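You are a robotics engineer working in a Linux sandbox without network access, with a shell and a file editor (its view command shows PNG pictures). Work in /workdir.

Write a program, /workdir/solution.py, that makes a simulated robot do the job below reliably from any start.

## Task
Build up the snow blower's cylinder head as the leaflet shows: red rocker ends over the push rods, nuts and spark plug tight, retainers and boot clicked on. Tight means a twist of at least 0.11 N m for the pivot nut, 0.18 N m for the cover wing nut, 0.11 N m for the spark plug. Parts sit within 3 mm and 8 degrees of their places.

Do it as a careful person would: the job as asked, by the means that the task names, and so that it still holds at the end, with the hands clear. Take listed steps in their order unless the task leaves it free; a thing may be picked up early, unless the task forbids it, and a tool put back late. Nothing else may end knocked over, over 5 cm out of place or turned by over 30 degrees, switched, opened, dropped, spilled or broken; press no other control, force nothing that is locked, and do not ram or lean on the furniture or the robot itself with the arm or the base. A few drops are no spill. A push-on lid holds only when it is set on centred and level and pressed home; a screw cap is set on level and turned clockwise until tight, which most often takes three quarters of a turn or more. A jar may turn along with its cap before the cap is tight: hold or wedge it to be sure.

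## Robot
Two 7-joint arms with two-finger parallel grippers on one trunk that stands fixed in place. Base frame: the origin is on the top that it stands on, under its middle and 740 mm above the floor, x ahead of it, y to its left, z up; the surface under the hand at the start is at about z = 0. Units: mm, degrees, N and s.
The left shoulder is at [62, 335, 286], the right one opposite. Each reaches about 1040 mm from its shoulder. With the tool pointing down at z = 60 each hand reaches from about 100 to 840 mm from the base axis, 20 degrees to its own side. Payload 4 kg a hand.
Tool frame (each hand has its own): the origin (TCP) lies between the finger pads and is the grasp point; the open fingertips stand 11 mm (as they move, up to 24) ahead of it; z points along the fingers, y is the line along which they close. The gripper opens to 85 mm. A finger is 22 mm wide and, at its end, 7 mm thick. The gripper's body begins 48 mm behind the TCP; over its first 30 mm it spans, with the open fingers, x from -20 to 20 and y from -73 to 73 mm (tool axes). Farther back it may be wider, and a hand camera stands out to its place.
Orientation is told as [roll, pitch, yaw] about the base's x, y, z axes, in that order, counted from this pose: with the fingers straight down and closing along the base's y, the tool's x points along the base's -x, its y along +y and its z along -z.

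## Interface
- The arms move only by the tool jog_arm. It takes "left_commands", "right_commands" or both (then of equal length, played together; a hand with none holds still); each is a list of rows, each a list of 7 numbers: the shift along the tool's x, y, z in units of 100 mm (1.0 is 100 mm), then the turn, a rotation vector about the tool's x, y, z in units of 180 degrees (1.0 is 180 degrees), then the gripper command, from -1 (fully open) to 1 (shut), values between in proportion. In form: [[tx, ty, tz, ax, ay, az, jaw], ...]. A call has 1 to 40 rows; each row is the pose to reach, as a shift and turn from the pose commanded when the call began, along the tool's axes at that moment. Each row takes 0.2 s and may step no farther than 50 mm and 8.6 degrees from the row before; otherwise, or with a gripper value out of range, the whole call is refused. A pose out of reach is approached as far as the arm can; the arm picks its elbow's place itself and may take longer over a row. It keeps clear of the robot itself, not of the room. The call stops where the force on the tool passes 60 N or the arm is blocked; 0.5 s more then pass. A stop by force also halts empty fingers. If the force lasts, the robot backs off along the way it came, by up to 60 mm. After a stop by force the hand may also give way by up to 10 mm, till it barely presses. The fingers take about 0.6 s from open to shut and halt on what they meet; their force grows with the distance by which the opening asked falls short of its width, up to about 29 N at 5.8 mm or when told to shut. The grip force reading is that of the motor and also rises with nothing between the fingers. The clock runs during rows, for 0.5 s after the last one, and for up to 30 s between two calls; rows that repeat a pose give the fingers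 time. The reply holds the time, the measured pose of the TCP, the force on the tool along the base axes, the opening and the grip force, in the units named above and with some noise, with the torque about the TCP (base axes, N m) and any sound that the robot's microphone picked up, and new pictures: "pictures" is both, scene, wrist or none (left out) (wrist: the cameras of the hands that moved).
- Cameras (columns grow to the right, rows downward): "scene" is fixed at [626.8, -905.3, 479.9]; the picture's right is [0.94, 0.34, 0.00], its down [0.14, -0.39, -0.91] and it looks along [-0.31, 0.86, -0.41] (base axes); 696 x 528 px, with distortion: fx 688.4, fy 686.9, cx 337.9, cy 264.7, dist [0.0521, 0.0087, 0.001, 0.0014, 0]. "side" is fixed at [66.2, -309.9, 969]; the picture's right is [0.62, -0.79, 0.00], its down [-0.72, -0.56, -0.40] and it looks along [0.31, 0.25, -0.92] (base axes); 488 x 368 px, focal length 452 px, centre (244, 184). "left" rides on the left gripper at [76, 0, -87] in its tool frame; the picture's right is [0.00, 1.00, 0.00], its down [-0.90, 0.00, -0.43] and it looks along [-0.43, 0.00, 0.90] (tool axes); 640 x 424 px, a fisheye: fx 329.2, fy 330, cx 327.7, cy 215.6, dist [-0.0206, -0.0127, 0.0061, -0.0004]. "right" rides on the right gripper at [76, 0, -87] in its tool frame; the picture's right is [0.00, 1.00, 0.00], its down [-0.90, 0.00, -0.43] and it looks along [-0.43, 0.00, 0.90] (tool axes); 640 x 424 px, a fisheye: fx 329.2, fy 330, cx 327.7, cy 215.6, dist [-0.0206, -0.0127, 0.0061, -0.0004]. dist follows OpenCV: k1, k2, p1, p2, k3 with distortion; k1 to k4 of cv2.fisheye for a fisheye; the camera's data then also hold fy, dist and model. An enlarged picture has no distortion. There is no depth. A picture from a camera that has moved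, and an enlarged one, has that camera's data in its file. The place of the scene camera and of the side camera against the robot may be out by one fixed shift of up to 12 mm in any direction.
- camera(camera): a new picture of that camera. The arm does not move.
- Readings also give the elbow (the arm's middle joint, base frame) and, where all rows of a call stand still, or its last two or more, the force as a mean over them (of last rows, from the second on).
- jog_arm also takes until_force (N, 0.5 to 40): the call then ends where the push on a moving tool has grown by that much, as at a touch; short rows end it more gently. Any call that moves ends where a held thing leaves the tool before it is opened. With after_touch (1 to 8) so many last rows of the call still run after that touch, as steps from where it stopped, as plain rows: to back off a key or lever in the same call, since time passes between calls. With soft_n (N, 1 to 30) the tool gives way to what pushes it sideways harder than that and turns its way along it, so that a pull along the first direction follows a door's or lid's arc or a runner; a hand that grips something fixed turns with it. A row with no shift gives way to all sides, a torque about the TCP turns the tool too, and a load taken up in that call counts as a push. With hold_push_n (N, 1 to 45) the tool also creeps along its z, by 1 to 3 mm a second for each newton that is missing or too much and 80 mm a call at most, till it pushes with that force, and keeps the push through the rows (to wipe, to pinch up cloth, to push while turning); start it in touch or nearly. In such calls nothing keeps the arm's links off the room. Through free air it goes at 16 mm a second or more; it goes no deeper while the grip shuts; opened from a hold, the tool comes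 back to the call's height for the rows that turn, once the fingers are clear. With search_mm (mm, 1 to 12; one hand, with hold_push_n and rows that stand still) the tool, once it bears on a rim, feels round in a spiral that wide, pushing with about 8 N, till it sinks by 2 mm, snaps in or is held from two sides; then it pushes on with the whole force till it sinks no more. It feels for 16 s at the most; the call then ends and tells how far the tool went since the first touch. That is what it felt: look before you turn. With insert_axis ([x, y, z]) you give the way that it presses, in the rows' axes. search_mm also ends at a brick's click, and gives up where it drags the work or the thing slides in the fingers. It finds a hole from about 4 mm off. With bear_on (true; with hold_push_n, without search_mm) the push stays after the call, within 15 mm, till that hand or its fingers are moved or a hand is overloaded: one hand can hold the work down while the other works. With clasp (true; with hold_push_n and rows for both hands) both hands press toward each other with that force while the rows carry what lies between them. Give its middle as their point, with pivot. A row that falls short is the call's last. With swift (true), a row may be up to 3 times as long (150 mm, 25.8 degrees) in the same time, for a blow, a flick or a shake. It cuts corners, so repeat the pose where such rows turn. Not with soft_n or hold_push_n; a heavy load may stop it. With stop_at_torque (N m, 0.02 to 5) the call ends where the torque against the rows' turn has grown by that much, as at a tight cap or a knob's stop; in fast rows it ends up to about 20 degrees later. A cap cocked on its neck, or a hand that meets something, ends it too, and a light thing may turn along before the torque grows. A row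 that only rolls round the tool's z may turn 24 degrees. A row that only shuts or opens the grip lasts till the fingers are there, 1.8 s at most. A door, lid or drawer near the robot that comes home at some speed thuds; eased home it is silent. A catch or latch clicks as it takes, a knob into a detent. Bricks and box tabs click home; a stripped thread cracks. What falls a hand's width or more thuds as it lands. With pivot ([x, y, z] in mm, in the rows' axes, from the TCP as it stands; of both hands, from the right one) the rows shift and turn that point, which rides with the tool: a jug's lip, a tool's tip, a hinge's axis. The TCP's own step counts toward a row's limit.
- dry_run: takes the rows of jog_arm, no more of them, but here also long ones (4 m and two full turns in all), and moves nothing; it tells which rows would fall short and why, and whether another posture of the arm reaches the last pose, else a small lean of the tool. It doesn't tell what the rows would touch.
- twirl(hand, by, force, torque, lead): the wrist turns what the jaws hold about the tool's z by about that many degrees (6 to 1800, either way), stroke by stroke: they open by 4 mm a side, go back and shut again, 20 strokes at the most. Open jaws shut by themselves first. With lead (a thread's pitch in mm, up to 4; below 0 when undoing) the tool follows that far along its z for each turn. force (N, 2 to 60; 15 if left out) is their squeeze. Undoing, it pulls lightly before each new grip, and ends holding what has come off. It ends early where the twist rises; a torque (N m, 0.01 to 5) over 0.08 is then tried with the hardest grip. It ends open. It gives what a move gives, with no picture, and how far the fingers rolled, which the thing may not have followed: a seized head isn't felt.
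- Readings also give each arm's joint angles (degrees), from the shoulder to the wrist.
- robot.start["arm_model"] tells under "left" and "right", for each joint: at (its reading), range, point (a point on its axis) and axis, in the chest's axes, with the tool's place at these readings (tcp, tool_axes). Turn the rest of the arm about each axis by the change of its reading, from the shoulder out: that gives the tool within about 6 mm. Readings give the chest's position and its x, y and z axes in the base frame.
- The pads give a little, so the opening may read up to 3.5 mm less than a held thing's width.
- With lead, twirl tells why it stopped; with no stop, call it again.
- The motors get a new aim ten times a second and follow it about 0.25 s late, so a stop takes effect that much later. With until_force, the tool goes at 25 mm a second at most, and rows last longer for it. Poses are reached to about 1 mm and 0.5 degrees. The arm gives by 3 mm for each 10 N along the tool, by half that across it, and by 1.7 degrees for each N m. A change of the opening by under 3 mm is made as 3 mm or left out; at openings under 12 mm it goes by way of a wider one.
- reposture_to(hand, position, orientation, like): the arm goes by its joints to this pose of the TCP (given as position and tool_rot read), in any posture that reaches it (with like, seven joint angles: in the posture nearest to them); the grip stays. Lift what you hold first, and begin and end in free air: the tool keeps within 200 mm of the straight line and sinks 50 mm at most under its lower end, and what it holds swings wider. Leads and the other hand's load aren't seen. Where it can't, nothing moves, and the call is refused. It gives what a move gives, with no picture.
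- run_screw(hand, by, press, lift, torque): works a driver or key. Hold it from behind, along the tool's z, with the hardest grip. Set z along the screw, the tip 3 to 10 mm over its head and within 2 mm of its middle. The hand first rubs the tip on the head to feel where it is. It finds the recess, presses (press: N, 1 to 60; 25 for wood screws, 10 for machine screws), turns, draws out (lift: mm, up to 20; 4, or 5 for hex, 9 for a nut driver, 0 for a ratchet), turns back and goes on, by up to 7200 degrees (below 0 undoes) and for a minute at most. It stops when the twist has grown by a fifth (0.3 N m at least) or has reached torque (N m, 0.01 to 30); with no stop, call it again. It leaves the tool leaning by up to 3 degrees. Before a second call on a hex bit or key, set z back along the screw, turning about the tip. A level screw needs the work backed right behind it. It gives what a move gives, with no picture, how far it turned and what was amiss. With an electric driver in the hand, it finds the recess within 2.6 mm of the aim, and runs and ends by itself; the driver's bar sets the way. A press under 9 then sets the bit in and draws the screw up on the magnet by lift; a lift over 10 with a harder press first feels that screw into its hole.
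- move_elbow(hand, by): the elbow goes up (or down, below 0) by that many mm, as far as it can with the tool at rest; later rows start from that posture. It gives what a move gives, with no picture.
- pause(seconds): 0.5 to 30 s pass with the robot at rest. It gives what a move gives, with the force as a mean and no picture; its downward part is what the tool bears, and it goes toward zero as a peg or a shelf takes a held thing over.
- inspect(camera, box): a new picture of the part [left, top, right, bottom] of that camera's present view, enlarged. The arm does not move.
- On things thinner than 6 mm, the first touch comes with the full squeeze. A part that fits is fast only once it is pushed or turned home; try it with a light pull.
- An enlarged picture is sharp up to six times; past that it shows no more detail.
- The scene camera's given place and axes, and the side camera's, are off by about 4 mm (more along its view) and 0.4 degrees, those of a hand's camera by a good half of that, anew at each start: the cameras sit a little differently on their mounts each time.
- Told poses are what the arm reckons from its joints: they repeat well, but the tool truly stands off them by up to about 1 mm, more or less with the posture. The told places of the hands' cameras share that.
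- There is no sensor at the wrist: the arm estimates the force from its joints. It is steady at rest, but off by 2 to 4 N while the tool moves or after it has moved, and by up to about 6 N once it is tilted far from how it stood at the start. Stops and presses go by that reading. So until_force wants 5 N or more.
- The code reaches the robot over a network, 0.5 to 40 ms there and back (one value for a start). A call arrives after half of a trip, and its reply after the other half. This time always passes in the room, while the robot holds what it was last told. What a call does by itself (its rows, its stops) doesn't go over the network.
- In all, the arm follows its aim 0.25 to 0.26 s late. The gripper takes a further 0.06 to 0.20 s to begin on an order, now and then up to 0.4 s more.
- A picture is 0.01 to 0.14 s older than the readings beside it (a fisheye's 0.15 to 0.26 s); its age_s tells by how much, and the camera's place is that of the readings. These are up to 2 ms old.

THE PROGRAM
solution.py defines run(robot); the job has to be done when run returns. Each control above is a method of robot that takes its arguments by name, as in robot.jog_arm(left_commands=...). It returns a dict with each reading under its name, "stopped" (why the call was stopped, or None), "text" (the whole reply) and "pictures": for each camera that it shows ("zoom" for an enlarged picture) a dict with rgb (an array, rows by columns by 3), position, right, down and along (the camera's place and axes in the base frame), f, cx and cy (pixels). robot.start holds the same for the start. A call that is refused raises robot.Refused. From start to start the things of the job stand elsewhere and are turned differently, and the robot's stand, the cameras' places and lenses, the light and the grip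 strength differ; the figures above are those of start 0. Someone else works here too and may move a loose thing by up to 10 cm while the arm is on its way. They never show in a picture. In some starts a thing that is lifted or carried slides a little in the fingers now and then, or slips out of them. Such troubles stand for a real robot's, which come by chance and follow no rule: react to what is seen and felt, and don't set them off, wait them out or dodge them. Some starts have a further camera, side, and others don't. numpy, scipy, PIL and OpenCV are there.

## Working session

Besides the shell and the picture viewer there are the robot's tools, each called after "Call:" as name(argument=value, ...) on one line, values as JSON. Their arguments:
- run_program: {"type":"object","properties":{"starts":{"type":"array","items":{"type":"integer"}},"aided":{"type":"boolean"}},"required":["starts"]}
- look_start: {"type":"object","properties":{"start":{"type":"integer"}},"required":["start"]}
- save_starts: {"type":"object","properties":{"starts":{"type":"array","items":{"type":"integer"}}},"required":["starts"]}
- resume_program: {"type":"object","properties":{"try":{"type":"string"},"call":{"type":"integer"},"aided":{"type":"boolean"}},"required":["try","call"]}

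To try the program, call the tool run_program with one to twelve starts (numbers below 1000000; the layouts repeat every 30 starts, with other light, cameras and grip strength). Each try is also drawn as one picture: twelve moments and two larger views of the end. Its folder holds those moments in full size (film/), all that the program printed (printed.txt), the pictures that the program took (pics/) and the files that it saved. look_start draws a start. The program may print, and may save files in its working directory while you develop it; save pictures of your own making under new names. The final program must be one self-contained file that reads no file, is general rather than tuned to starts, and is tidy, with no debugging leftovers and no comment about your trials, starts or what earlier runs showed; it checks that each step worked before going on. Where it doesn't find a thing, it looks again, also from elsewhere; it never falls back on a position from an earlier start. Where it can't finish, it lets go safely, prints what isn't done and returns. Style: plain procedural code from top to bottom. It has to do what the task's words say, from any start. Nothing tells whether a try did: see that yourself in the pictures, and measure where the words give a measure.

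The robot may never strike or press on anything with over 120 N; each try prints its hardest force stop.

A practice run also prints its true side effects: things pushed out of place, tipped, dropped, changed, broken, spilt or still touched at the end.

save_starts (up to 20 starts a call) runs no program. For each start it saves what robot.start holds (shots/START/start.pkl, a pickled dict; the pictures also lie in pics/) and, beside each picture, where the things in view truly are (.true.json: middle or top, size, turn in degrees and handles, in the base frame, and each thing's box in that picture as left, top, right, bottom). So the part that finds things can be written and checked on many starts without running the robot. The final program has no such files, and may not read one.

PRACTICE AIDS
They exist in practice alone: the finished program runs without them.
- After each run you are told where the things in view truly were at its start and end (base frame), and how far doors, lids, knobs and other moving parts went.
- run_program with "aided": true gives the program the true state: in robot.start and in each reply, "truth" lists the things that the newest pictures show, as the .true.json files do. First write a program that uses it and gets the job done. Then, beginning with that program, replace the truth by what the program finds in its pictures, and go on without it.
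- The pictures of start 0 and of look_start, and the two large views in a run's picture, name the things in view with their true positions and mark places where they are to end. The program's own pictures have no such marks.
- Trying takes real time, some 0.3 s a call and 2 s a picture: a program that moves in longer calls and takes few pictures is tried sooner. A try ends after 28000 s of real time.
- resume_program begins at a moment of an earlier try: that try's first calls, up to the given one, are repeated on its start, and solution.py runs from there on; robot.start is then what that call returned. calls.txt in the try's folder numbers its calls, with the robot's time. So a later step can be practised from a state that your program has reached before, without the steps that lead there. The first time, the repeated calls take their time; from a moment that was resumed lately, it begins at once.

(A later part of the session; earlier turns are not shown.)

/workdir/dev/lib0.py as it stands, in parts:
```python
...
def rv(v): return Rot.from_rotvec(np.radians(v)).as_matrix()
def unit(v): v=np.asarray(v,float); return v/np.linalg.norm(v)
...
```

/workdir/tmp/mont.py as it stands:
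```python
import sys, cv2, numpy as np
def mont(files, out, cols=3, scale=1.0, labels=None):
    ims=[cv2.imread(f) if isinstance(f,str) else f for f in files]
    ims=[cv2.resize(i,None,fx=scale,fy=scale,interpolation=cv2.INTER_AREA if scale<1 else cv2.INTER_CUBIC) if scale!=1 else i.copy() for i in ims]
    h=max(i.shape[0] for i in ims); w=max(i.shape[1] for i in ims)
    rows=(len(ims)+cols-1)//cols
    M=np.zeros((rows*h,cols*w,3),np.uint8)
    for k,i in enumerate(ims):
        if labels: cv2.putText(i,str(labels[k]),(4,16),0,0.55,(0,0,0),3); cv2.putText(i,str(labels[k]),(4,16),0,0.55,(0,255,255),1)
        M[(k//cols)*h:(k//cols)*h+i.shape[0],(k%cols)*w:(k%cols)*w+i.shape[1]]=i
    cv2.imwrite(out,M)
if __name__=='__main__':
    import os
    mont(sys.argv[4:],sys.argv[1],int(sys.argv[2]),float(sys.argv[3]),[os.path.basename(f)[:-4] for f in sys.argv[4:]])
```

Call:
run_program(starts=[5,21,26,6], aided=true)

```text
start 5: the program crashed; ended at 44 s after 37 calls; force stops 1, the hardest at 60 N; side effects: none; picture: runs/005_start5/film.png
truly, at the start (base frame, mm): cylinder head middle [354.0, -170.0, 72.0], turned -45.0 degrees; valve spring middle [116.0, -42.0, 11.0], turned 138.0 degrees; push rod middle [187.0, 110.0, 45.0], turned -45.0 degrees; rocker arm middle [201.0, 48.0, 19.0], turned -45.0 degrees; valve spring middle [154.0, -100.0, 10.0], turned 139.0 degrees; push rod middle [301.0, -4.0, 45.0], turned -45.0 degrees; rocker arm middle [239.0, 10.0, 19.0], turned -45.0 degrees; valve cover middle [579.0, -382.0, 52.0], turned -56.0 degrees; spring retainer middle [101.0, 23.0, 16.0], turned -45.0 degrees; pivot nut middle [257.0, 90.0, 7.0], turned 87.0 degrees; spring retainer middle [214.0, -90.0, 16.0], turned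 -45.0 degrees; pivot nut middle [257.0, -47.0, 19.0], turned -45.0 degrees; cover wing nut middle [463.0, -359.0, 21.0], turned 121.0 degrees; spark plug middle [438.0, -288.0, 22.0], turned 77.0 degrees; plug boot middle [482.0, -426.0, 20.0], turned -137.0 degrees; leaflet middle [675.0, -109.0, 133.0], turned -50.0 degrees
truly, at the end (base frame, mm): cylinder head middle [354.0, -170.0, 72.0], turned -45.0 degrees; valve spring middle [116.0, -42.0, 11.0], turned 138.0 degrees; push rod middle [187.0, 110.0, 45.0], turned -45.0 degrees; rocker arm middle [201.0, 48.0, 19.0], turned -45.0 degrees; valve spring middle [154.0, -100.0, 10.0], turned 139.0 degrees; push rod middle [301.0, -4.0, 45.0], turned -45.0 degrees; rocker arm middle [239.0, 10.0, 19.0], turned -45.0 degrees; valve cover middle [579.0, -382.0, 52.0], turned -56.0 degrees; spring retainer middle [101.0, 23.0, 16.0], turned -45.0 degrees; pivot nut middle [257.0, 90.0, 7.0], turned 87.0 degrees; spring retainer middle [214.0, -90.0, 16.0], turned -45.0 degrees; pivot nut middle [257.0, -47.0, 19.0], turned -45.0 degrees; cover wing nut middle [463.0, -359.0, 21.0], turned 121.0 degrees; spark plug middle [438.0, -288.0, 22.0], turned 77.0 degrees; plug boot middle [482.0, -426.0, 20.0], turned -137.0 degrees; leaflet middle [675.0, -109.0, 133.0], turned -50.0 degrees
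Traceback (most recent call last):
  File "solution.py", line 91, in run
    zoom(h,P,{'cover':90,'arm':45,'plug':40,'rod':45}.get(n,28),f'p{k:02d}_{n}_{j}')
    ~~~~^^^^^^^^^^^^^^^^^^^^^^^^^^^^^^^^^^^^^^^^^^^^^^^^^^^^^^^^^^^^^^^^^^^^^^^^^^^^
  File "solution.py", line 64, in zoom
    r=call('inspect',camera=cam,box=[int(max(0,u-s)),int(max(0,v-s)),int(min(W,u+s)),int(min(H,v+s))])
  File "solution.py", line 19, in call
    r=getattr(S['robot'],name)(**kw); S['n']+=1
Refused: -129 is not a number from 0 to 424

start 21: the program ran to its end; ended at 94 s after 69 calls; force stops 0; side effects: none; picture: runs/005_start21/film.png
truly, at the start (base frame, mm): cylinder head middle [375.0, -116.0, 72.0], turned -121.0 degrees; valve spring middle [144.0, -80.0, 11.0], turned 10.0 degrees; push rod middle [187.0, 110.0, 45.0], turned -45.0 degrees; rocker arm middle [213.0, 159.0, 5.0], turned 56.0 degrees; valve spring middle [110.0, -48.0, 11.0], turned 156.0 degrees; push rod middle [301.0, -4.0, 45.0], turned -45.0 degrees; rocker arm middle [264.0, 20.0, 19.0], turned 163.0 degrees; valve cover middle [573.0, -348.0, 52.0], turned 41.0 degrees; spring retainer middle [165.0, 71.0, 16.0], turned -158.0 degrees; pivot nut middle [113.0, 92.0, 8.0], turned -131.0 degrees; spring retainer middle [204.0, -103.0, 16.0], turned 97.0 degrees; pivot nut middle [90.0, 21.0, 19.0], turned -143.0 degrees; cover wing nut middle [508.0, -438.0, 10.0], turned -99.0 degrees; spark plug middle [507.0, -263.0, 22.0], turned 8.0 degrees; plug boot middle [471.0, -414.0, 10.0], turned -67.0 degrees; parts board middle [541.0, -329.0, 12.0], turned -45.0 degrees
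truly, at the end (base frame, mm): cylinder head middle [375.0, -116.0, 72.0], turned -121.0 degrees; valve spring middle [144.0, -80.0, 11.0], turned 10.0 degrees; push rod middle [187.0, 110.0, 45.0], turned -45.0 degrees; rocker arm middle [213.0, 159.0, 5.0], turned 56.0 degrees; valve spring middle [110.0, -48.0, 11.0], turned 156.0 degrees; push rod middle [301.0, -4.0, 45.0], turned -45.0 degrees; rocker arm middle [264.0, 20.0, 19.0], turned 163.0 degrees; valve cover middle [573.0, -348.0, 52.0], turned 41.0 degrees; spring retainer middle [165.0, 71.0, 16.0], turned -158.0 degrees; pivot nut middle [113.0, 92.0, 8.0], turned -131.0 degrees; spring retainer middle [204.0, -103.0, 16.0], turned 97.0 degrees; pivot nut middle [90.0, 21.0, 19.0], turned -143.0 degrees; cover wing nut middle [508.0, -438.0, 10.0], turned -99.0 degrees; spark plug middle [507.0, -263.0, 22.0], turned 8.0 degrees; plug boot middle [471.0, -414.0, 10.0], turned -67.0 degrees; parts board middle [202.0, 11.0, 16.0], turned -45.0 degrees
real 144.0629322528839 sim 94.0 start 1624.531550168991

start 26: the program crashed; ended at 47 s after 37 calls; force stops 0; side effects: none; picture: runs/005_start26/film.png
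truly, at the start (base frame, mm): cylinder head middle [358.0, -173.0, 72.0], turned 39.0 degrees; valve spring middle [231.0, -36.0, 23.0], turned 89.0 degrees; push rod middle [187.0, 110.0, 45.0], turned -45.0 degrees; rocker arm middle [201.0, 48.0, 19.0], turned -45.0 degrees; valve spring middle [124.0, -57.0, 11.0], turned 149.0 degrees; push rod middle [301.0, -4.0, 45.0], turned -45.0 degrees; rocker arm middle [305.0, 46.0, 15.0], turned 127.0 degrees; valve cover middle [557.0, -359.0, 52.0], turned 129.0 degrees; spring retainer middle [80.0, -20.0, 4.0], turned 30.0 degrees; pivot nut middle [163.0, 74.0, 19.0], turned -177.0 degrees; spring retainer middle [236.0, -104.0, 11.0], turned -7.0 degrees; pivot nut middle [313.0, -49.0, 8.0], turned 51.0 degrees; cover wing nut middle [424.0, -373.0, 9.0], turned 23.0 degrees; spark plug middle [468.0, -227.0, 11.0], turned 140.0 degrees; plug boot middle [496.0, -426.0, 15.0], turned -128.0 degrees; parts board middle [542.0, -323.0, 12.0], turned -46.0 degrees
truly, at the end (base frame, mm): cylinder head middle [358.0, -173.0, 72.0], turned 39.0 degrees; valve spring middle [231.0, -36.0, 23.0], turned 89.0 degrees; push rod middle [187.0, 110.0, 45.0], turned -45.0 degrees; rocker arm middle [201.0, 48.0, 19.0], turned -45.0 degrees; valve spring middle [124.0, -57.0, 11.0], turned 149.0 degrees; push rod middle [301.0, -4.0, 45.0], turned -45.0 degrees; rocker arm middle [305.0, 46.0, 15.0], turned 127.0 degrees; valve cover middle [557.0, -359.0, 52.0], turned 129.0 degrees; spring retainer middle [80.0, -20.0, 4.0], turned 30.0 degrees; pivot nut middle [163.0, 74.0, 19.0], turned -177.0 degrees; spring retainer middle [236.0, -104.0, 11.0], turned -7.0 degrees; pivot nut middle [313.0, -49.0, 8.0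], turned 51.0 degrees; cover wing nut middle [424.0, -373.0, 9.0], turned 23.0 degrees; spark plug middle [468.0, -227.0, 11.0], turned 140.0 degrees; plug boot middle [496.0, -426.0, 15.0], turned -128.0 degrees; parts board middle [202.0, 11.0, 16.0], turned -45.0 degrees
Traceback (most recent call last):
  File "solution.py", line 91, in run
    zoom(h,P,{'cover':90,'arm':45,'plug':40,'rod':45}.get(n,28),f'p{k:02d}_{n}_{j}')
    ~~~~^^^^^^^^^^^^^^^^^^^^^^^^^^^^^^^^^^^^^^^^^^^^^^^^^^^^^^^^^^^^^^^^^^^^^^^^^^^^
  File "solution.py", line 64, in zoom
    r=call('inspect',camera=cam,box=[int(max(0,u-s)),int(max(0,v-s)),int(min(W,u+s)),int(min(H,v+s))])
  File "solution.py", line 19, in call
    r=getattr(S['robot'],name)(**kw); S['n']+=1
Refused: the box must be [left, top, right, bottom]

start 6: the program crashed; ended at 73 s after 61 calls; force stops 0; side effects: none; picture: runs/005_start6/film.png
truly, at the start (base frame, mm): cylinder head middle [331.0, -349.0, 72.0], turned -115.0 degrees; valve spring middle [184.0, -257.0, 11.0], turned -151.0 degrees; push rod middle [187.0, -32.0, 45.0], turned -45.0 degrees; rocker arm middle [201.0, -93.0, 19.0], turned -45.0 degrees; valve spring middle [124.0, -208.0, 11.0], turned -69.0 degrees; push rod middle [301.0, -145.0, 45.0], turned -45.0 degrees; rocker arm middle [239.0, -131.0, 19.0], turned -45.0 degrees; valve cover middle [574.0, -539.0, 52.0], turned -148.0 degrees; spring retainer middle [79.0, -143.0, 10.0], turned 154.0 degrees; pivot nut middle [262.0, -188.0, 19.0], turned 154.0 degrees; spring retainer middle [214.0, -231.0, 16.0], turned -45.0 degrees; pivot nut middle [246.0, -29.0, 8.0], turned -46.0 degrees; cover wing nut middle [503.0, -474.0, 21.0], turned -161.0 degrees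; spark plug middle [593.0, -379.0, 15.0], turned 45.0 degrees; plug boot middle [493.0, -422.0, 32.0], turned -45.0 degrees; parts board middle [541.0, -470.0, 12.0], turned -45.0 degrees
truly, at the end (base frame, mm): cylinder head middle [314.0, -329.0, 72.0], turned -102.0 degrees; valve spring middle [184.0, -257.0, 11.0], turned -151.0 degrees; push rod middle [187.0, -32.0, 45.0], turned -45.0 degrees; rocker arm middle [201.0, -93.0, 19.0], turned -45.0 degrees; valve spring middle [124.0, -208.0, 11.0], turned -69.0 degrees; push rod middle [301.0, -145.0, 45.0], turned -45.0 degrees; rocker arm middle [239.0, -131.0, 19.0], turned -45.0 degrees; valve cover middle [574.0, -539.0, 52.0], turned -148.0 degrees; spring retainer middle [79.0, -143.0, 10.0], turned 154.0 degrees; pivot nut middle [262.0, -188.0, 19.0], turned 154.0 degrees; spring retainer middle [214.0, -231.0, 16.0], turned -45.0 degrees; pivot nut middle [246.0, -29.0, 8.0], turned -46.0 degrees; cover wing nut middle [503.0, -474.0, 21.0], turned -161.0 degrees; spark plug middle [593.0, -379.0, 15.0], turned 45.0 degrees; plug boot middle [493.0, -422.0, 32.0], turned -45.0 degrees; parts board middle [202.0, -131.0, 16.0], turned -45.0 degrees
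Traceback (most recent call last):
  File "solution.py", line 91, in run
    zoom(h,P,{'cover':90,'arm':45,'plug':40,'rod':45}.get(n,28),f'p{k:02d}_{n}_{j}')
    ~~~~^^^^^^^^^^^^^^^^^^^^^^^^^^^^^^^^^^^^^^^^^^^^^^^^^^^^^^^^^^^^^^^^^^^^^^^^^^^^
  File "solution.py", line 64, in zoom
    r=call('inspect',camera=cam,box=[int(max(0,u-s)),int(max(0,v-s)),int(min(W,u+s)),int(min(H,v+s))])
  File "solution.py", line 19, in call
    r=getattr(S['robot'],name)(**kw); S['n']+=1
Refused: -50 is not a number from 0 to 424
```

```bash
ls /workdir/runs
```

```text
003_start0
004_start0
005_start21
005_start26
005_start5
005_start6
```

```bash
cd /workdir; ls runs/005_start21/*.png | xargs -n1 basename | tr '\n' ' '; ls runs/005_start6/*.png | xargs -n1 basename | tr '\n' ' '; R=runs/005_start21; python3 tmp/mont.py tmp/m.png 6 0.5 $R/p[01]*.png; python3 tmp/mont.py tmp/m2.png 2 1 runs/005_*/pole.png
```

```text
film.png p00_nut_0.png p00_nut_1.png p01_boot_0.png p01_boot_1.png p02_cover_0.png p02_cover_1.png p03_plug_0.png p03_plug_1.png p04_retainer_0.png p04_retainer_1.png p05_spring_0.png p05_spring_1.png p06_rod_0.png p06_rod_1.png p07_arm_0.png p07_arm_1.png p08_retainer_0.png p08_retainer_1.png p09_nut_0.png p09_nut_1.png p10_arm_0.png p10_arm_1.png pole.png film.png p00_cover_0.png p00_cover_1.png p01_nut_0.png p01_nut_1.png p02_boot_0.png p02_boot_1.png p03_plug_0.png p03_plug_1.png p04_spring_0.png p04_spring_1.png p05_retainer_0.png p05_retainer_1.png p06_spring_0.png p06_spring_1.png p07_nut_0.png p07_nut_1.png p08_rod_0.png p08_rod_1.png pole.png 
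```

View /workdir/tmp/m.png

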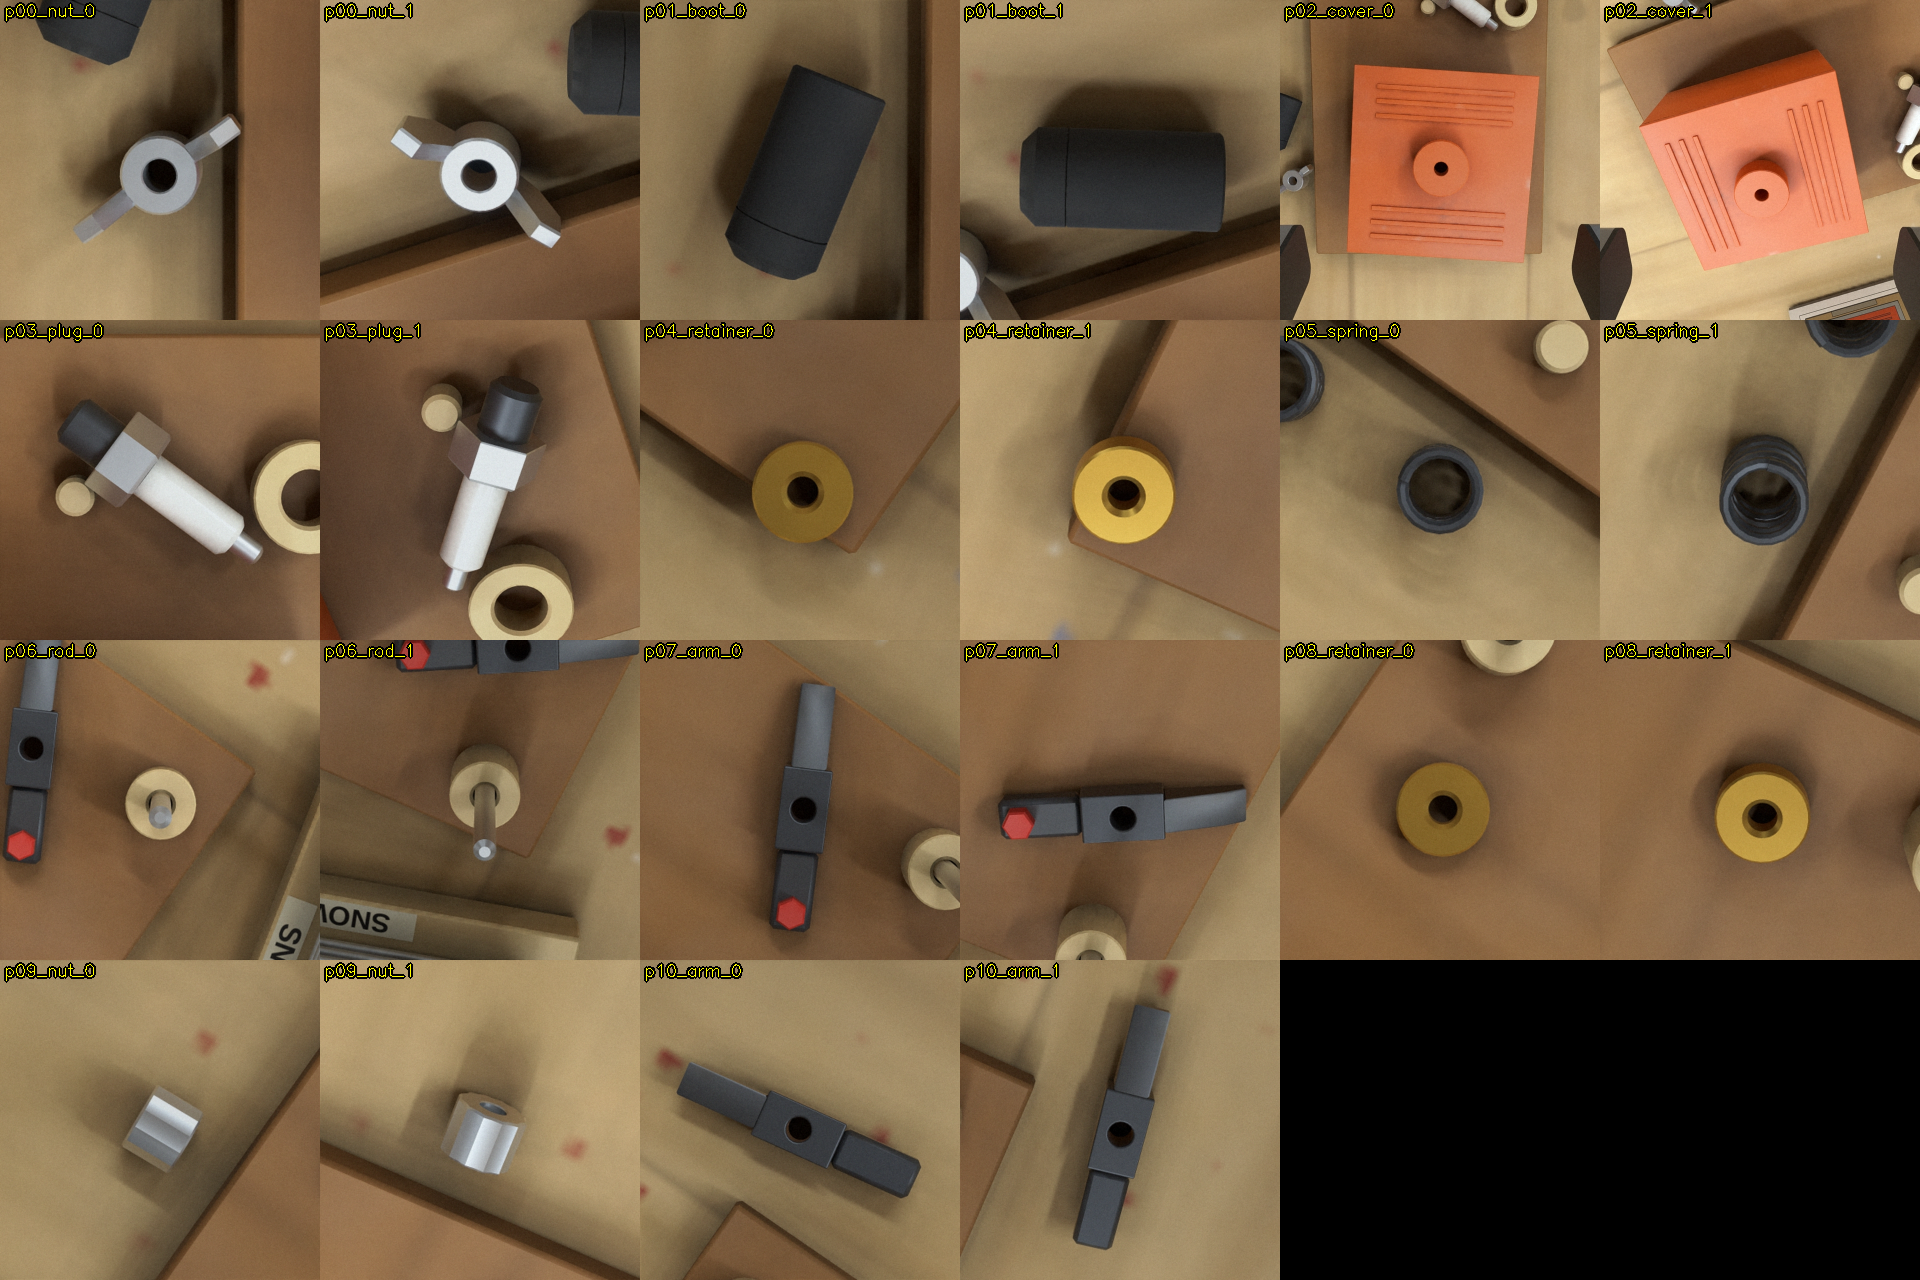

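View /workdir/tmp/m2.png

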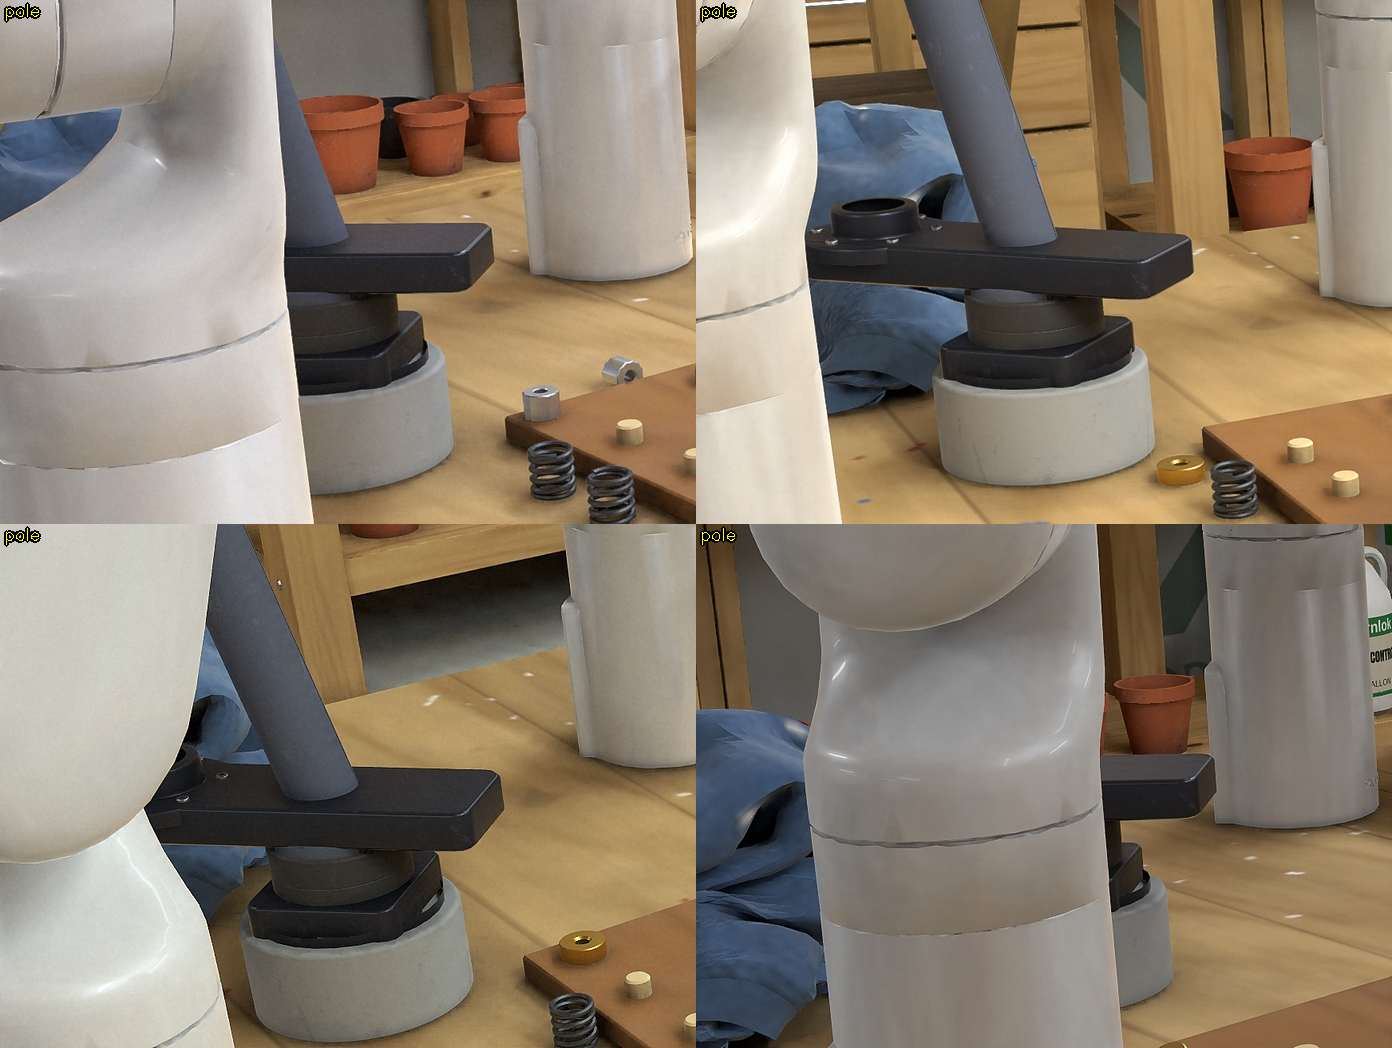

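```bash
cd /workdir; cat > dev/util.py <<'E'
import numpy as np, cv2, pickle, json, sys
sys.path.insert(0,'/workdir/tmp'); sys.path.insert(0,'/workdir/dev')
from mont import mont
from lib0 import project, rv, unit
def load(f):
    f=f[:-4] if f.endswith(('.png','.pkl')) else f
    d=pickle.load(open(f+'.pkl','rb')); d['rgb']=cv2.imread(f+'.png')[:,:,::-1].copy(); return d
def ray(c,uv):
    x,y=(uv[0]-c['cx'])/c['f'],(uv[1]-c['cy'])/c.get('fy',c['f'])
    if c.get('model')=='radial':
        x,y=cv2.undistortPoints(np.array([[[x,y]]],float),np.eye(3),np.array(c['dist']))[0,0]
    return unit(x*c['right']+y*c['down']+c['along'])
def tri(obs):
    A=np.zeros((3,3));b=np.zeros(3)
    for c,uv in obs:
        d=ray(c,uv); M=np.eye(3)-np.outer(d,d); A+=M; b+=M@c['position']
    P=np.linalg.solve(A,b); return P,[round(float(np.linalg.norm(np.cross(P-c['position'],ray(c,uv)))),1) for c,uv in obs]
def onz(c,uv,z):
    d=ray(c,uv); return c['position']+d*(z-c['position'][2])/d[2]
E
python3 - <<'E'
import sys; sys.path.insert(0,'dev')
from util import *
np.set_printoptions(precision=1,suppress=True)
C=[load(f'runs/004_start0/head{k}') for k in range(8)]
F={'boltA':[(589,165),(712,582),(1058,726),(1159,95)],'boltB':[(604,299),(592,665),(1140,847),(1056,203),(209,346),(1798,752)],
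'plug':[(603,237),(655,628),(1104,783),(1110,156),(163,304),(1736,777)],
'stem1':[(720,208),(768,692),(1170,674),(1241,220),(199,221)],'stem2':[(816,208),(819,767),(1245,621),(1302,281),(266,156),(1577,713)],
'stud1':[(720,285),(1199,284),(239,284),(719,722),(1198,721)],'stud2':[(820,285),(1265,342),(316,218),(775,805),(1282,663),(1621,722)],
'cstud':[(778,327),(1238,358),(282,290),(751,769),(1246,689),(1650,812)],
'hole1':[(1163,266),(677,753),(1229,762),(1724,686)],'hole2':[(1218,314),(723,821),(1297,716),(1676,623),(337,213)],
'deckA':[(563,138),(724,549),(1027,714),(1167,45)],'deckB':[(586,319),(558,667),(1141,882),(1021,205),(213,367)],'deckC':[(854,319),(720,898),(1379,723),(1228,370),(417,206)],
'rimA':[(678,153),(768,646),(1123,668),(1234,153),(152,206)],'rimB':[(680,309),(631,738),(1215,808),(1115,266),(272,309)],'rimC':[(717,870),(1349,719),(391,210)],
'baseA':[(546,92),(728,534),(1010,714),(1164,-2)],'baseB':[(540,665),(1139,896),(1002,213)]}
for n,L in F.items():
    obs=[]
    for u,v in L:
        k=int(u//480)+4*int(max(v,0)//480); obs.append((C[k],((u-480*(k%4))/.75,(v-480*(k//4))/.75)))
    P,e=tri(obs); print(n,rv([0,0,45])@(P-[354,-170,0]),e)
E
```

```text
boltA [ 72.5 -42.4  53. ] [1.0, 1.1, 1.2, 1.2]
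boltB [72.2 43.4 51.7] [0.4, 1.5, 0.9, 1.1, 0.5, 1.4]
plug [68.6  0.1 53.2] [0.2, 1.6, 0.9, 1.2, 0.8, 1.2]
stem1 [  0.4 -29.9  80.3] [0.4, 0.3, 0.3, 0.4, 0.3]
stem2 [-48.4 -30.6  82.3] [0.1, 0.6, 0.3, 0.9, 0.6, 0.9]
stud1 [  0.6  -0.1 108.6] [0.6, 0.7, 0.3, 0.7, 0.7]
stud2 [-48.2  -0.3 108. ] [0.4, 1.2, 0.5, 1.1, 1.4, 0.6]
cstud [-24.   -0.3 142.9] [0.6, 0.9, 0.2, 0.8, 0.8, 0.4]
hole1 [ 0.6 30.7 50.9] [0.7, 1.5, 0.9, 1.2]
hole2 [-48.3  30.6  50.3] [1.3, 1.5, 1.2, 1.3, 0.5]
deckA [ 85.5 -59.5  50.4] [1.7, 1.0, 1.1, 2.0]
deckB [85.8 62.  45.9] [1.5, 2.4, 0.8, 0.8, 2.1]
deckC [-85.4  59.   50.3] [0.8, 0.3, 1.0, 0.6, 1.3]
rimA [ 22.8 -49.1  53.1] [1.5, 1.3, 1.9, 1.3, 0.5]
rimB [22.9 48.9 54.7] [2.1, 0.4, 1.7, 0.9, 1.5]
rimC [-71.6  49.6  51.6] [1.9, 2.0, 0.6]
baseA [104.8 -74.4  10.7] [1.1, 0.5, 1.4, 1.2]
baseB [89.2 68.6 54.1] [1.5, 2.7, 1.9]
```

```bash
cd /workdir; mkdir -p src; cat > src/10_geometry.py <<'E'
import cv2
import numpy as np
from scipy.spatial import ConvexHull, cKDTree
from scipy.spatial.transform import Rotation

# --------------------------------------------------------------------------------------
# Geometry. Units are mm and degrees; a pose is a 4x4 matrix.
# --------------------------------------------------------------------------------------

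X, Y, Z = np.eye(3)


def unit(v):
    v = np.asarray(v, float)
    return v / (np.linalg.norm(v, axis=-1, keepdims=True) + 1e-12)


def norm(v):
    return float(np.linalg.norm(v))


def angle(a, b):
    return float(np.degrees(np.arccos(np.clip(unit(a) @ unit(b), -1, 1))))


def wrap(degrees):
    return (degrees + 180) % 360 - 180


def turn(rotvec):
    return cv2.Rodrigues(np.radians(np.asarray(rotvec, float)))[0]


def rotvec_of(R):
    return np.degrees(Rotation.from_matrix(R[:3, :3]).as_rotvec())


def turn_between(a, b):
    axis = np.cross(a, b)
    if norm(axis) < 1e-9:
        axis = np.cross(a, X if abs(a[0]) < 0.9 else Y)
    return turn(unit(axis) * angle(a, b))


def pose(R=None, p=(0, 0, 0)):
    T = np.eye(4)
    if R is not None:
        T[:3, :3] = R[:3, :3]
    T[:3, 3] = p
    return T


def upright(x, y, z, yaw):
    return pose(turn(Z * yaw), (x, y, z))


def yaw_of(T):
    return float(np.degrees(np.arctan2(T[1, 0], T[0, 0])))


def inv(T):
    return pose(T[:3, :3].T, -T[:3, :3].T @ T[:3, 3])


def apply(T, points):
    return np.asarray(points, float) @ T[:3, :3].T + T[:3, 3]


def shifted(T, by):
    return pose(T, T[:3, 3] + by)


def nudged(T, step):
    """The pose after a shift step[:3] and a turn step[3:] about its own origin."""
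    return pose(turn(step[3:]) @ T[:3, :3], T[:3, 3] + step[:3])


def step_between(A, B):
    return np.r_[B[:3, 3] - A[:3, 3], rotvec_of(B[:3, :3] @ A[:3, :3].T)]


# --------------------------------------------------------------------------------------
# Shapes are unions of convex solids, with sample points on their edges and faces.
# --------------------------------------------------------------------------------------


def solid(points, colour, traced=True):
    """The convex hull of the points. Only a traced solid's edges are sought in pictures."""
    points = np.asarray(points, float)
    hull = ConvexHull(points)
    edges = []
    for face, neighbours in enumerate(hull.neighbors):
        for corner, other in enumerate(neighbours):
            n1, n2 = hull.equations[face, :3], hull.equations[other, :3]
            if other > face and n1 @ n2 < 0.99999:
                edges.append([*points[np.delete(hull.simplices[face], corner)], n1, n2])
    return {"corners": points[hull.vertices], "faces": points[hull.simplices], "edges": np.array(edges),
            "planes": np.unique(hull.equations.round(6), axis=0), "colour": colour, "traced": traced}


def block(xs, ys, zs, colour, traced=True):
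    return solid([(x, y, z) for x in xs for y in ys for z in zs], colour, traced)


def lathe(profile, colour, at=(0, 0), sides=36, phase=0, traced=True):
    """A convex solid of revolution about z; the profile lists (radius, height)."""
    a = np.radians(phase + np.arange(sides) * 360 / sides)
    return solid([(at[0] + r * np.cos(t), at[1] + r * np.sin(t), z) for r, z in profile for t in a], colour, traced)


def post(radius, z0, z1, colour, at=(0, 0), **more):
    return lathe([(radius, z0), (radius, z1)], colour, at, **more)


def inside(body, points, depth):
    return (points @ body["planes"][:, :3].T + body["planes"][:, 3]).max(axis=1) < -depth


def face_points(body, spacing):
    found = []
    for a, b, c in body["faces"]:
        n = int(max(norm(b - a), norm(c - a), norm(c - b)) / spacing * 1.5) + 1
        u, v = np.triu_indices(n + 1)
        found.append(a + np.outer(u / n, b - a) + np.outer(1 - v / n, c - a))
    return np.concatenate(found)


def shape(solids, holes=(), trace_step=1.5, cloud_step=2.5):
    """Holes are (x, y, z, radius, side): round mouths that open along side * z."""
    rows = []
    for body in solids:
        for a, b, n1, n2 in body["edges"] if body["traced"] else ():
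            n = max(1, round(norm(b - a) / trace_step))
            weight = min(1.0, norm(b - a) / trace_step)
            rows += [[*(a + (b - a) * (i + 0.5) / n), *unit(b - a), *n1, *n2, weight, 0] for i in range(n)]
    for x, y, z, radius, side in holes:
        for t in np.linspace(0, 2 * np.pi, 24, endpoint=False):
            c, s = np.cos(t), np.sin(t)
            rows.append([x + radius * c, y + radius * s, z, -s, c, 0, 0, 0, side, 0, 0, side, 1, 1])
    rows = np.array(rows).reshape(-1, 14)
    cloud = np.concatenate([face_points(body, cloud_step) for body in solids])
    for body in solids:
        rows = rows[~inside(body, rows[:, :3], 0.05)]
        cloud = cloud[~inside(body, cloud, 0.05)]
    corners = np.concatenate([body["corners"] for body in solids])
    cloud = cloud[np.unique(np.round(cloud / cloud_step), axis=0, return_index=True)[1]]
    return {"solids": solids, "holes": holes, "points": rows[:, :3], "along": rows[:, 3:6], "n1": rows[:, 6:9],
            "n2": rows[:, 9:12], "weight": rows[:, 12],
            "sharp": ((rows[:, 6:9] * rows[:, 9:12]).sum(1) < 0.8) | (rows[:, 13] > 0),
            "cloud": np.concatenate([cloud, corners]), "corners": corners,
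            "radius": np.linalg.norm(corners, axis=1).max()}


def hidden_by(solids, points, eye):
    """Which of the points the solids hide from the eye (all in the solids' frame)."""
    hidden = np.zeros(len(points), bool)
    sight = unit(points - eye)
    for body in solids:
        middle = body["corners"].mean(axis=0)
        reach = np.linalg.norm(body["corners"] - middle, axis=1).max()
        near = np.flatnonzero(~hidden & (norm(middle - eye) ** 2 - (sight @ (middle - eye)) ** 2 < reach ** 2))
        if len(near):
            normals, offsets = body["planes"][:, :3], body["planes"][:, 3] + 0.08
            a, b = points[near] @ normals.T + offsets, normals @ eye + offsets
            t = a / np.where(np.abs(a - b) < 1e-9, 1e-9, a - b)
            enter = np.where(a > 0, np.where(b < 0, t, 2), 0).max(axis=1)
            leave = np.where((a <= 0) & (b > 0), t, 1).min(axis=1)
            hidden[near] = enter < leave
    return hidden
E
cat > dev/fit0.py <<'E'
import sys; sys.path.insert(0,'/workdir/dev')
from util import *
exec(open('/workdir/src/10_geometry.py').read())
def campose(c):
    U,_,V=np.linalg.svd(np.array([c['right'],c['down'],c['along']]).T); return pose(U@V,c['position'])
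def mkview(c):
    return dict(T=campose(c),f=c['f'],c=np.array([c['cx'],c['cy']]),img=cv2.GaussianBlur(c['rgb'].astype(np.float32),(0,0),0.8),rgb=c['rgb'])
def proj(v,P):
    q=apply(inv(v['T']),P); return q[...,:2]/q[...,2:]*v['f']+v['c']
def visible(sh,T,v):
    eye=apply(inv(T),v['T'][:3,3]); d=eye-sh['points']; a=(d*sh['n1']).sum(1)>0; b=(d*sh['n2']).sum(1)>0
    i=np.flatnonzero((a!=b)|(a&sh['sharp']))
    i=i[~hidden_by(sh['solids'],sh['points'][i],eye)]
    uv=proj(v,apply(T,sh['points'][i])); H,W=v['img'].shape[:2]
    return i[(uv>3).all(1)&(uv<[W-4,H-4]).all(1)]
def profiles(sh,T,v,rng):
    i=visible(sh,T,v); P=apply(T,sh['points'][i]); uv=proj(v,P); t=proj(v,P+0.01*sh['along'][i]@T[:3,:3].T)-uv
    t=unit(t); n=np.c_[-t[:,1],t[:,0]]; s=np.arange(-rng-1,rng+2)
    pr=0
    for k in(-2,0,2):
        m=(uv+k*t)[:,None]+s[None,:,None]*n[:,None]
        pr=pr+cv2.remap(v['img'],m.astype(np.float32),None,cv2.INTER_LINEAR,borderMode=cv2.BORDER_REPLICATE)/3
    g=np.linalg.norm(pr[:,2:]-pr[:,:-2],axis=2)/(pr.mean((1,2))[:,None]+20)
    pk=np.zeros_like(g); off=np.zeros_like(g); a,b,c=g[:,:-2],g[:,1:-1],g[:,2:]
    pk[:,1:-1]=np.where((b>a)&(b>=c),b*b/(b*b+0.12**2),0); off[:,1:-1]=np.clip(0.5*(a-c)/np.minimum(a-2*b+c,-1e-9),-.5,.5)
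    return i,P,n,pk,off+s[1:-1]
def jac(v,P,n,origin):
    q=apply(inv(v['T']),P); g=np.c_[n,-(n*q[:,:2]).sum(1)/q[:,2]]*(v['f']/q[:,2:])@v['T'][:3,:3].T
    return np.c_[g,np.radians(np.cross(P-origin,g))]
def fit(sh,T,views,sig,ranges=(20,10,5),camsig=None):
    T0=T.copy(); nv=len(views)
    for rng in ranges:
        D=[profiles(sh,T,v,rng) for v in views]
        J=[]
        for k,(v,d) in enumerate(zip(views,D)):
            j=np.zeros((len(d[0]),6+6*nv)); j[:,:6]=jac(v,d[1],d[2],T[:3,3]); j[:,6+6*k:12+6*k]=-jac(v,d[1],d[2],v['T'][:3,3]); J.append(j)
        J=np.concatenate(J); pk=np.concatenate([d[3] for d in D]); s=np.concatenate([d[4] for d in D]); w0=np.concatenate([sh['weight'][d[0]] for d in D])
        L=1/np.r_[sig,np.tile(camsig if camsig is not None else [1e-5]*6,nv)]**2; x=np.zeros(J.shape[1]); x0=np.r_[step_between(T,T0),np.zeros(6*nv)]
        for sg in np.geomspace(rng/2,max(0.8,rng/8),8):
            w=pk*np.exp(-0.5*((s-(J@x)[:,None])/sg)**2); t=(w*s).sum(1)/(w.sum(1)+1e-9); c=w0*w.sum(1)/(w.sum(1)+0.25)/sg**2*.2
            x=np.linalg.solve(J.T@(J*c[:,None])+np.diag(L),J.T@(c*t)+L*x0)
        T=nudged(T,x[:6])
        for k,v in enumerate(views): v['T']=nudged(v['T'],x[6+6*k:12+6*k])
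    return T,float((w.max(1)*w0).sum()/w0.sum())
def score(sh,T,views,sg=1.5):
    a=b=0
    for v in views:
        i,P,n,pk,s=profiles(sh,T,v,5); w=sh['weight'][i]; a+=((pk*np.exp(-.5*(s/sg)**2)).max(1)*w).sum(); b+=w.sum()
    return a/b
def overlay(sh,T,v,k=1):
    im=cv2.resize(v['rgb'][:,:,::-1],None,fx=k,fy=k,interpolation=cv2.INTER_CUBIC)
    for p in proj(v,apply(T,sh['points'][visible(sh,T,v)])): cv2.circle(im,tuple(np.round(((p+.5)*k-.5)*8).astype(int).tolist()),7,(0,255,0),-1,cv2.LINE_AA,3)
    return im
def tune(build,D,keys,groups,step=0.3,rounds=2):
    for r in range(rounds):
        for k in keys:
            ds=np.array([-2,-1,0,1,2])*step; sc=[]
            for d in ds:
                sh=build({**D,k:D[k]+d}); sc.append(np.mean([score(sh,T,vs) for T,vs in groups]))
            j=int(np.argmax(sc)); d=ds[j]
            if 0<j<4: d+=step*0.5*(sc[j-1]-sc[j+1])/(sc[j-1]-2*sc[j]+sc[j+1])
            D[k]=round(float(D[k]+d),2)
    return D
E
cat > dev/m_head.py <<'E'
from fit0 import *
import time
np.set_printoptions(precision=2,suppress=True)
D=dict(deck=50,dx=85,dy=60,base=14,bx=72,by=43,br=8,bz=56,px=68,pr=11.5,ph=7.3,pz=54,sy=30,sx=48,sz=82,sr=3,gr=7,gz=56,gz2=59.5,tz=109,tr=3,cz=144,cr=3.3,hr=3.6,rx=47,ry=49,rz=56,rt=3,qx=10,qy=8,qz=86,qc=91,qt=2.5)
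def build(D,cs=30):
    g=type('o',(),D); S=[block((-100,100),(-75,75),(0,g.base),'pine',False),block((-g.dx,g.dx),(-g.dy,g.dy),(g.base,g.deck),'deck')]; Hs=[(g.px,0,g.pz,g.ph,1)]
    S+=[post(g.br,g.deck,g.bz,'dark',(g.bx,s*g.by),sides=6,phase=30) for s in(-1,1)]
    S+=[post(g.pr,g.deck,g.pz,'deck',(g.px,0)),lathe([(g.cr,g.deck),(g.cr,g.cz-1.2),(g.cr-1.2,g.cz)],'s',(-g.sx/2,0),24)]
    for s in(-1,1):
        S+=[block((-24-g.rx,-24+g.rx),(s*g.ry,s*(g.ry-g.rt)),(g.deck,g.rz),'deck'),block((-24+s*g.rx,-24+s*(g.rx-g.rt)),(-g.ry,g.ry),(g.deck,g.rz),'deck')]
    for x in(0,-g.sx):
        S+=[lathe([(g.gr,g.deck),(g.gr,g.gz),(g.sr+.7,g.gz2)],'b',(x,-g.sy),24),lathe([(g.sr,g.deck),(g.sr,g.sz-1),(g.sr-1,g.sz)],'s',(x,-g.sy),24),lathe([(g.tr,g.qz),(g.tr,g.tz-1),(g.tr-1,g.tz)],'d',(x,0),24),block((x-g.qx,x+g.qx),(-g.qy,g.qy),(g.deck,g.qz),'deck')]
        S+=[block((x+s*g.qx,x+s*(g.qx-g.qt)),(-g.qy,g.qy),(g.qz,g.qc),'deck') for s in(-1,1)]
        Hs.append((x,g.sy,g.deck,g.hr,1))
    return shape(S,Hs,2.5,cs)
if __name__=='__main__':
    V=[mkview(load(f'/workdir/runs/004_start0/headz{k}')) for k in (0,1,2,4,5,6,7)]+[mkview(load(f'/workdir/runs/004_start0/head{k}')) for k in (0,1,2,4,5,6,7)]
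    t=time.time(); sh=build(D); print(time.time()-t); T=upright(354,-170,0,-45); V0=[v['T'].copy() for v in V]
    T,s=fit(sh,T,V,np.array([1e-3]*6),(16,8,4),[2,2,2,.3,.3,.3]); print(s,time.time()-t)
    for v,v0 in zip(V,V0): x=step_between(v0,v['T']); print(v0[:3,:3].T@x[:3],v0[:3,:3].T@x[3:])
    mont([overlay(sh,T,V[k],1.5) for k in(1,6,7,11)],'/workdir/tmp/m.png',2)
E
cd dev; python3 m_head.py
```

```text
0.31364011764526367
0.32884225270898343 1.6705739498138428
[-1.27  3.17  1.37] [0.56 0.36 0.05]
[-0.72 -2.38  2.31] [-0.55  0.27  0.3 ]
[ 1.2  -1.3   2.53] [-0.26 -0.12  0.25]
[0.6  0.03 2.25] [ 0.13 -0.01  0.22]
[-1.52 -1.1   4.97] [-0.26  0.56  0.19]
[-1.43  1.78  5.02] [0.3  0.46 0.3 ]
[2.7  2.41 0.51] [ 0.47 -0.46 -0.12]
[-0.09  3.76 -0.2 ] [0.66 0.04 0.18]
[-0.95 -2.22  0.84] [-0.54  0.28  0.42]
[ 1.93 -2.74  2.46] [-0.52 -0.24  0.13]
[ 1.14 -1.16  1.97] [-0.04 -0.11  0.21]
[0.62 1.7  3.05] [0.37 0.13 0.3 ]
[0.33 0.43 2.85] [-0.01  0.12  0.37]
[2.74 1.31 0.46] [ 0.26 -0.43 -0.13]
```

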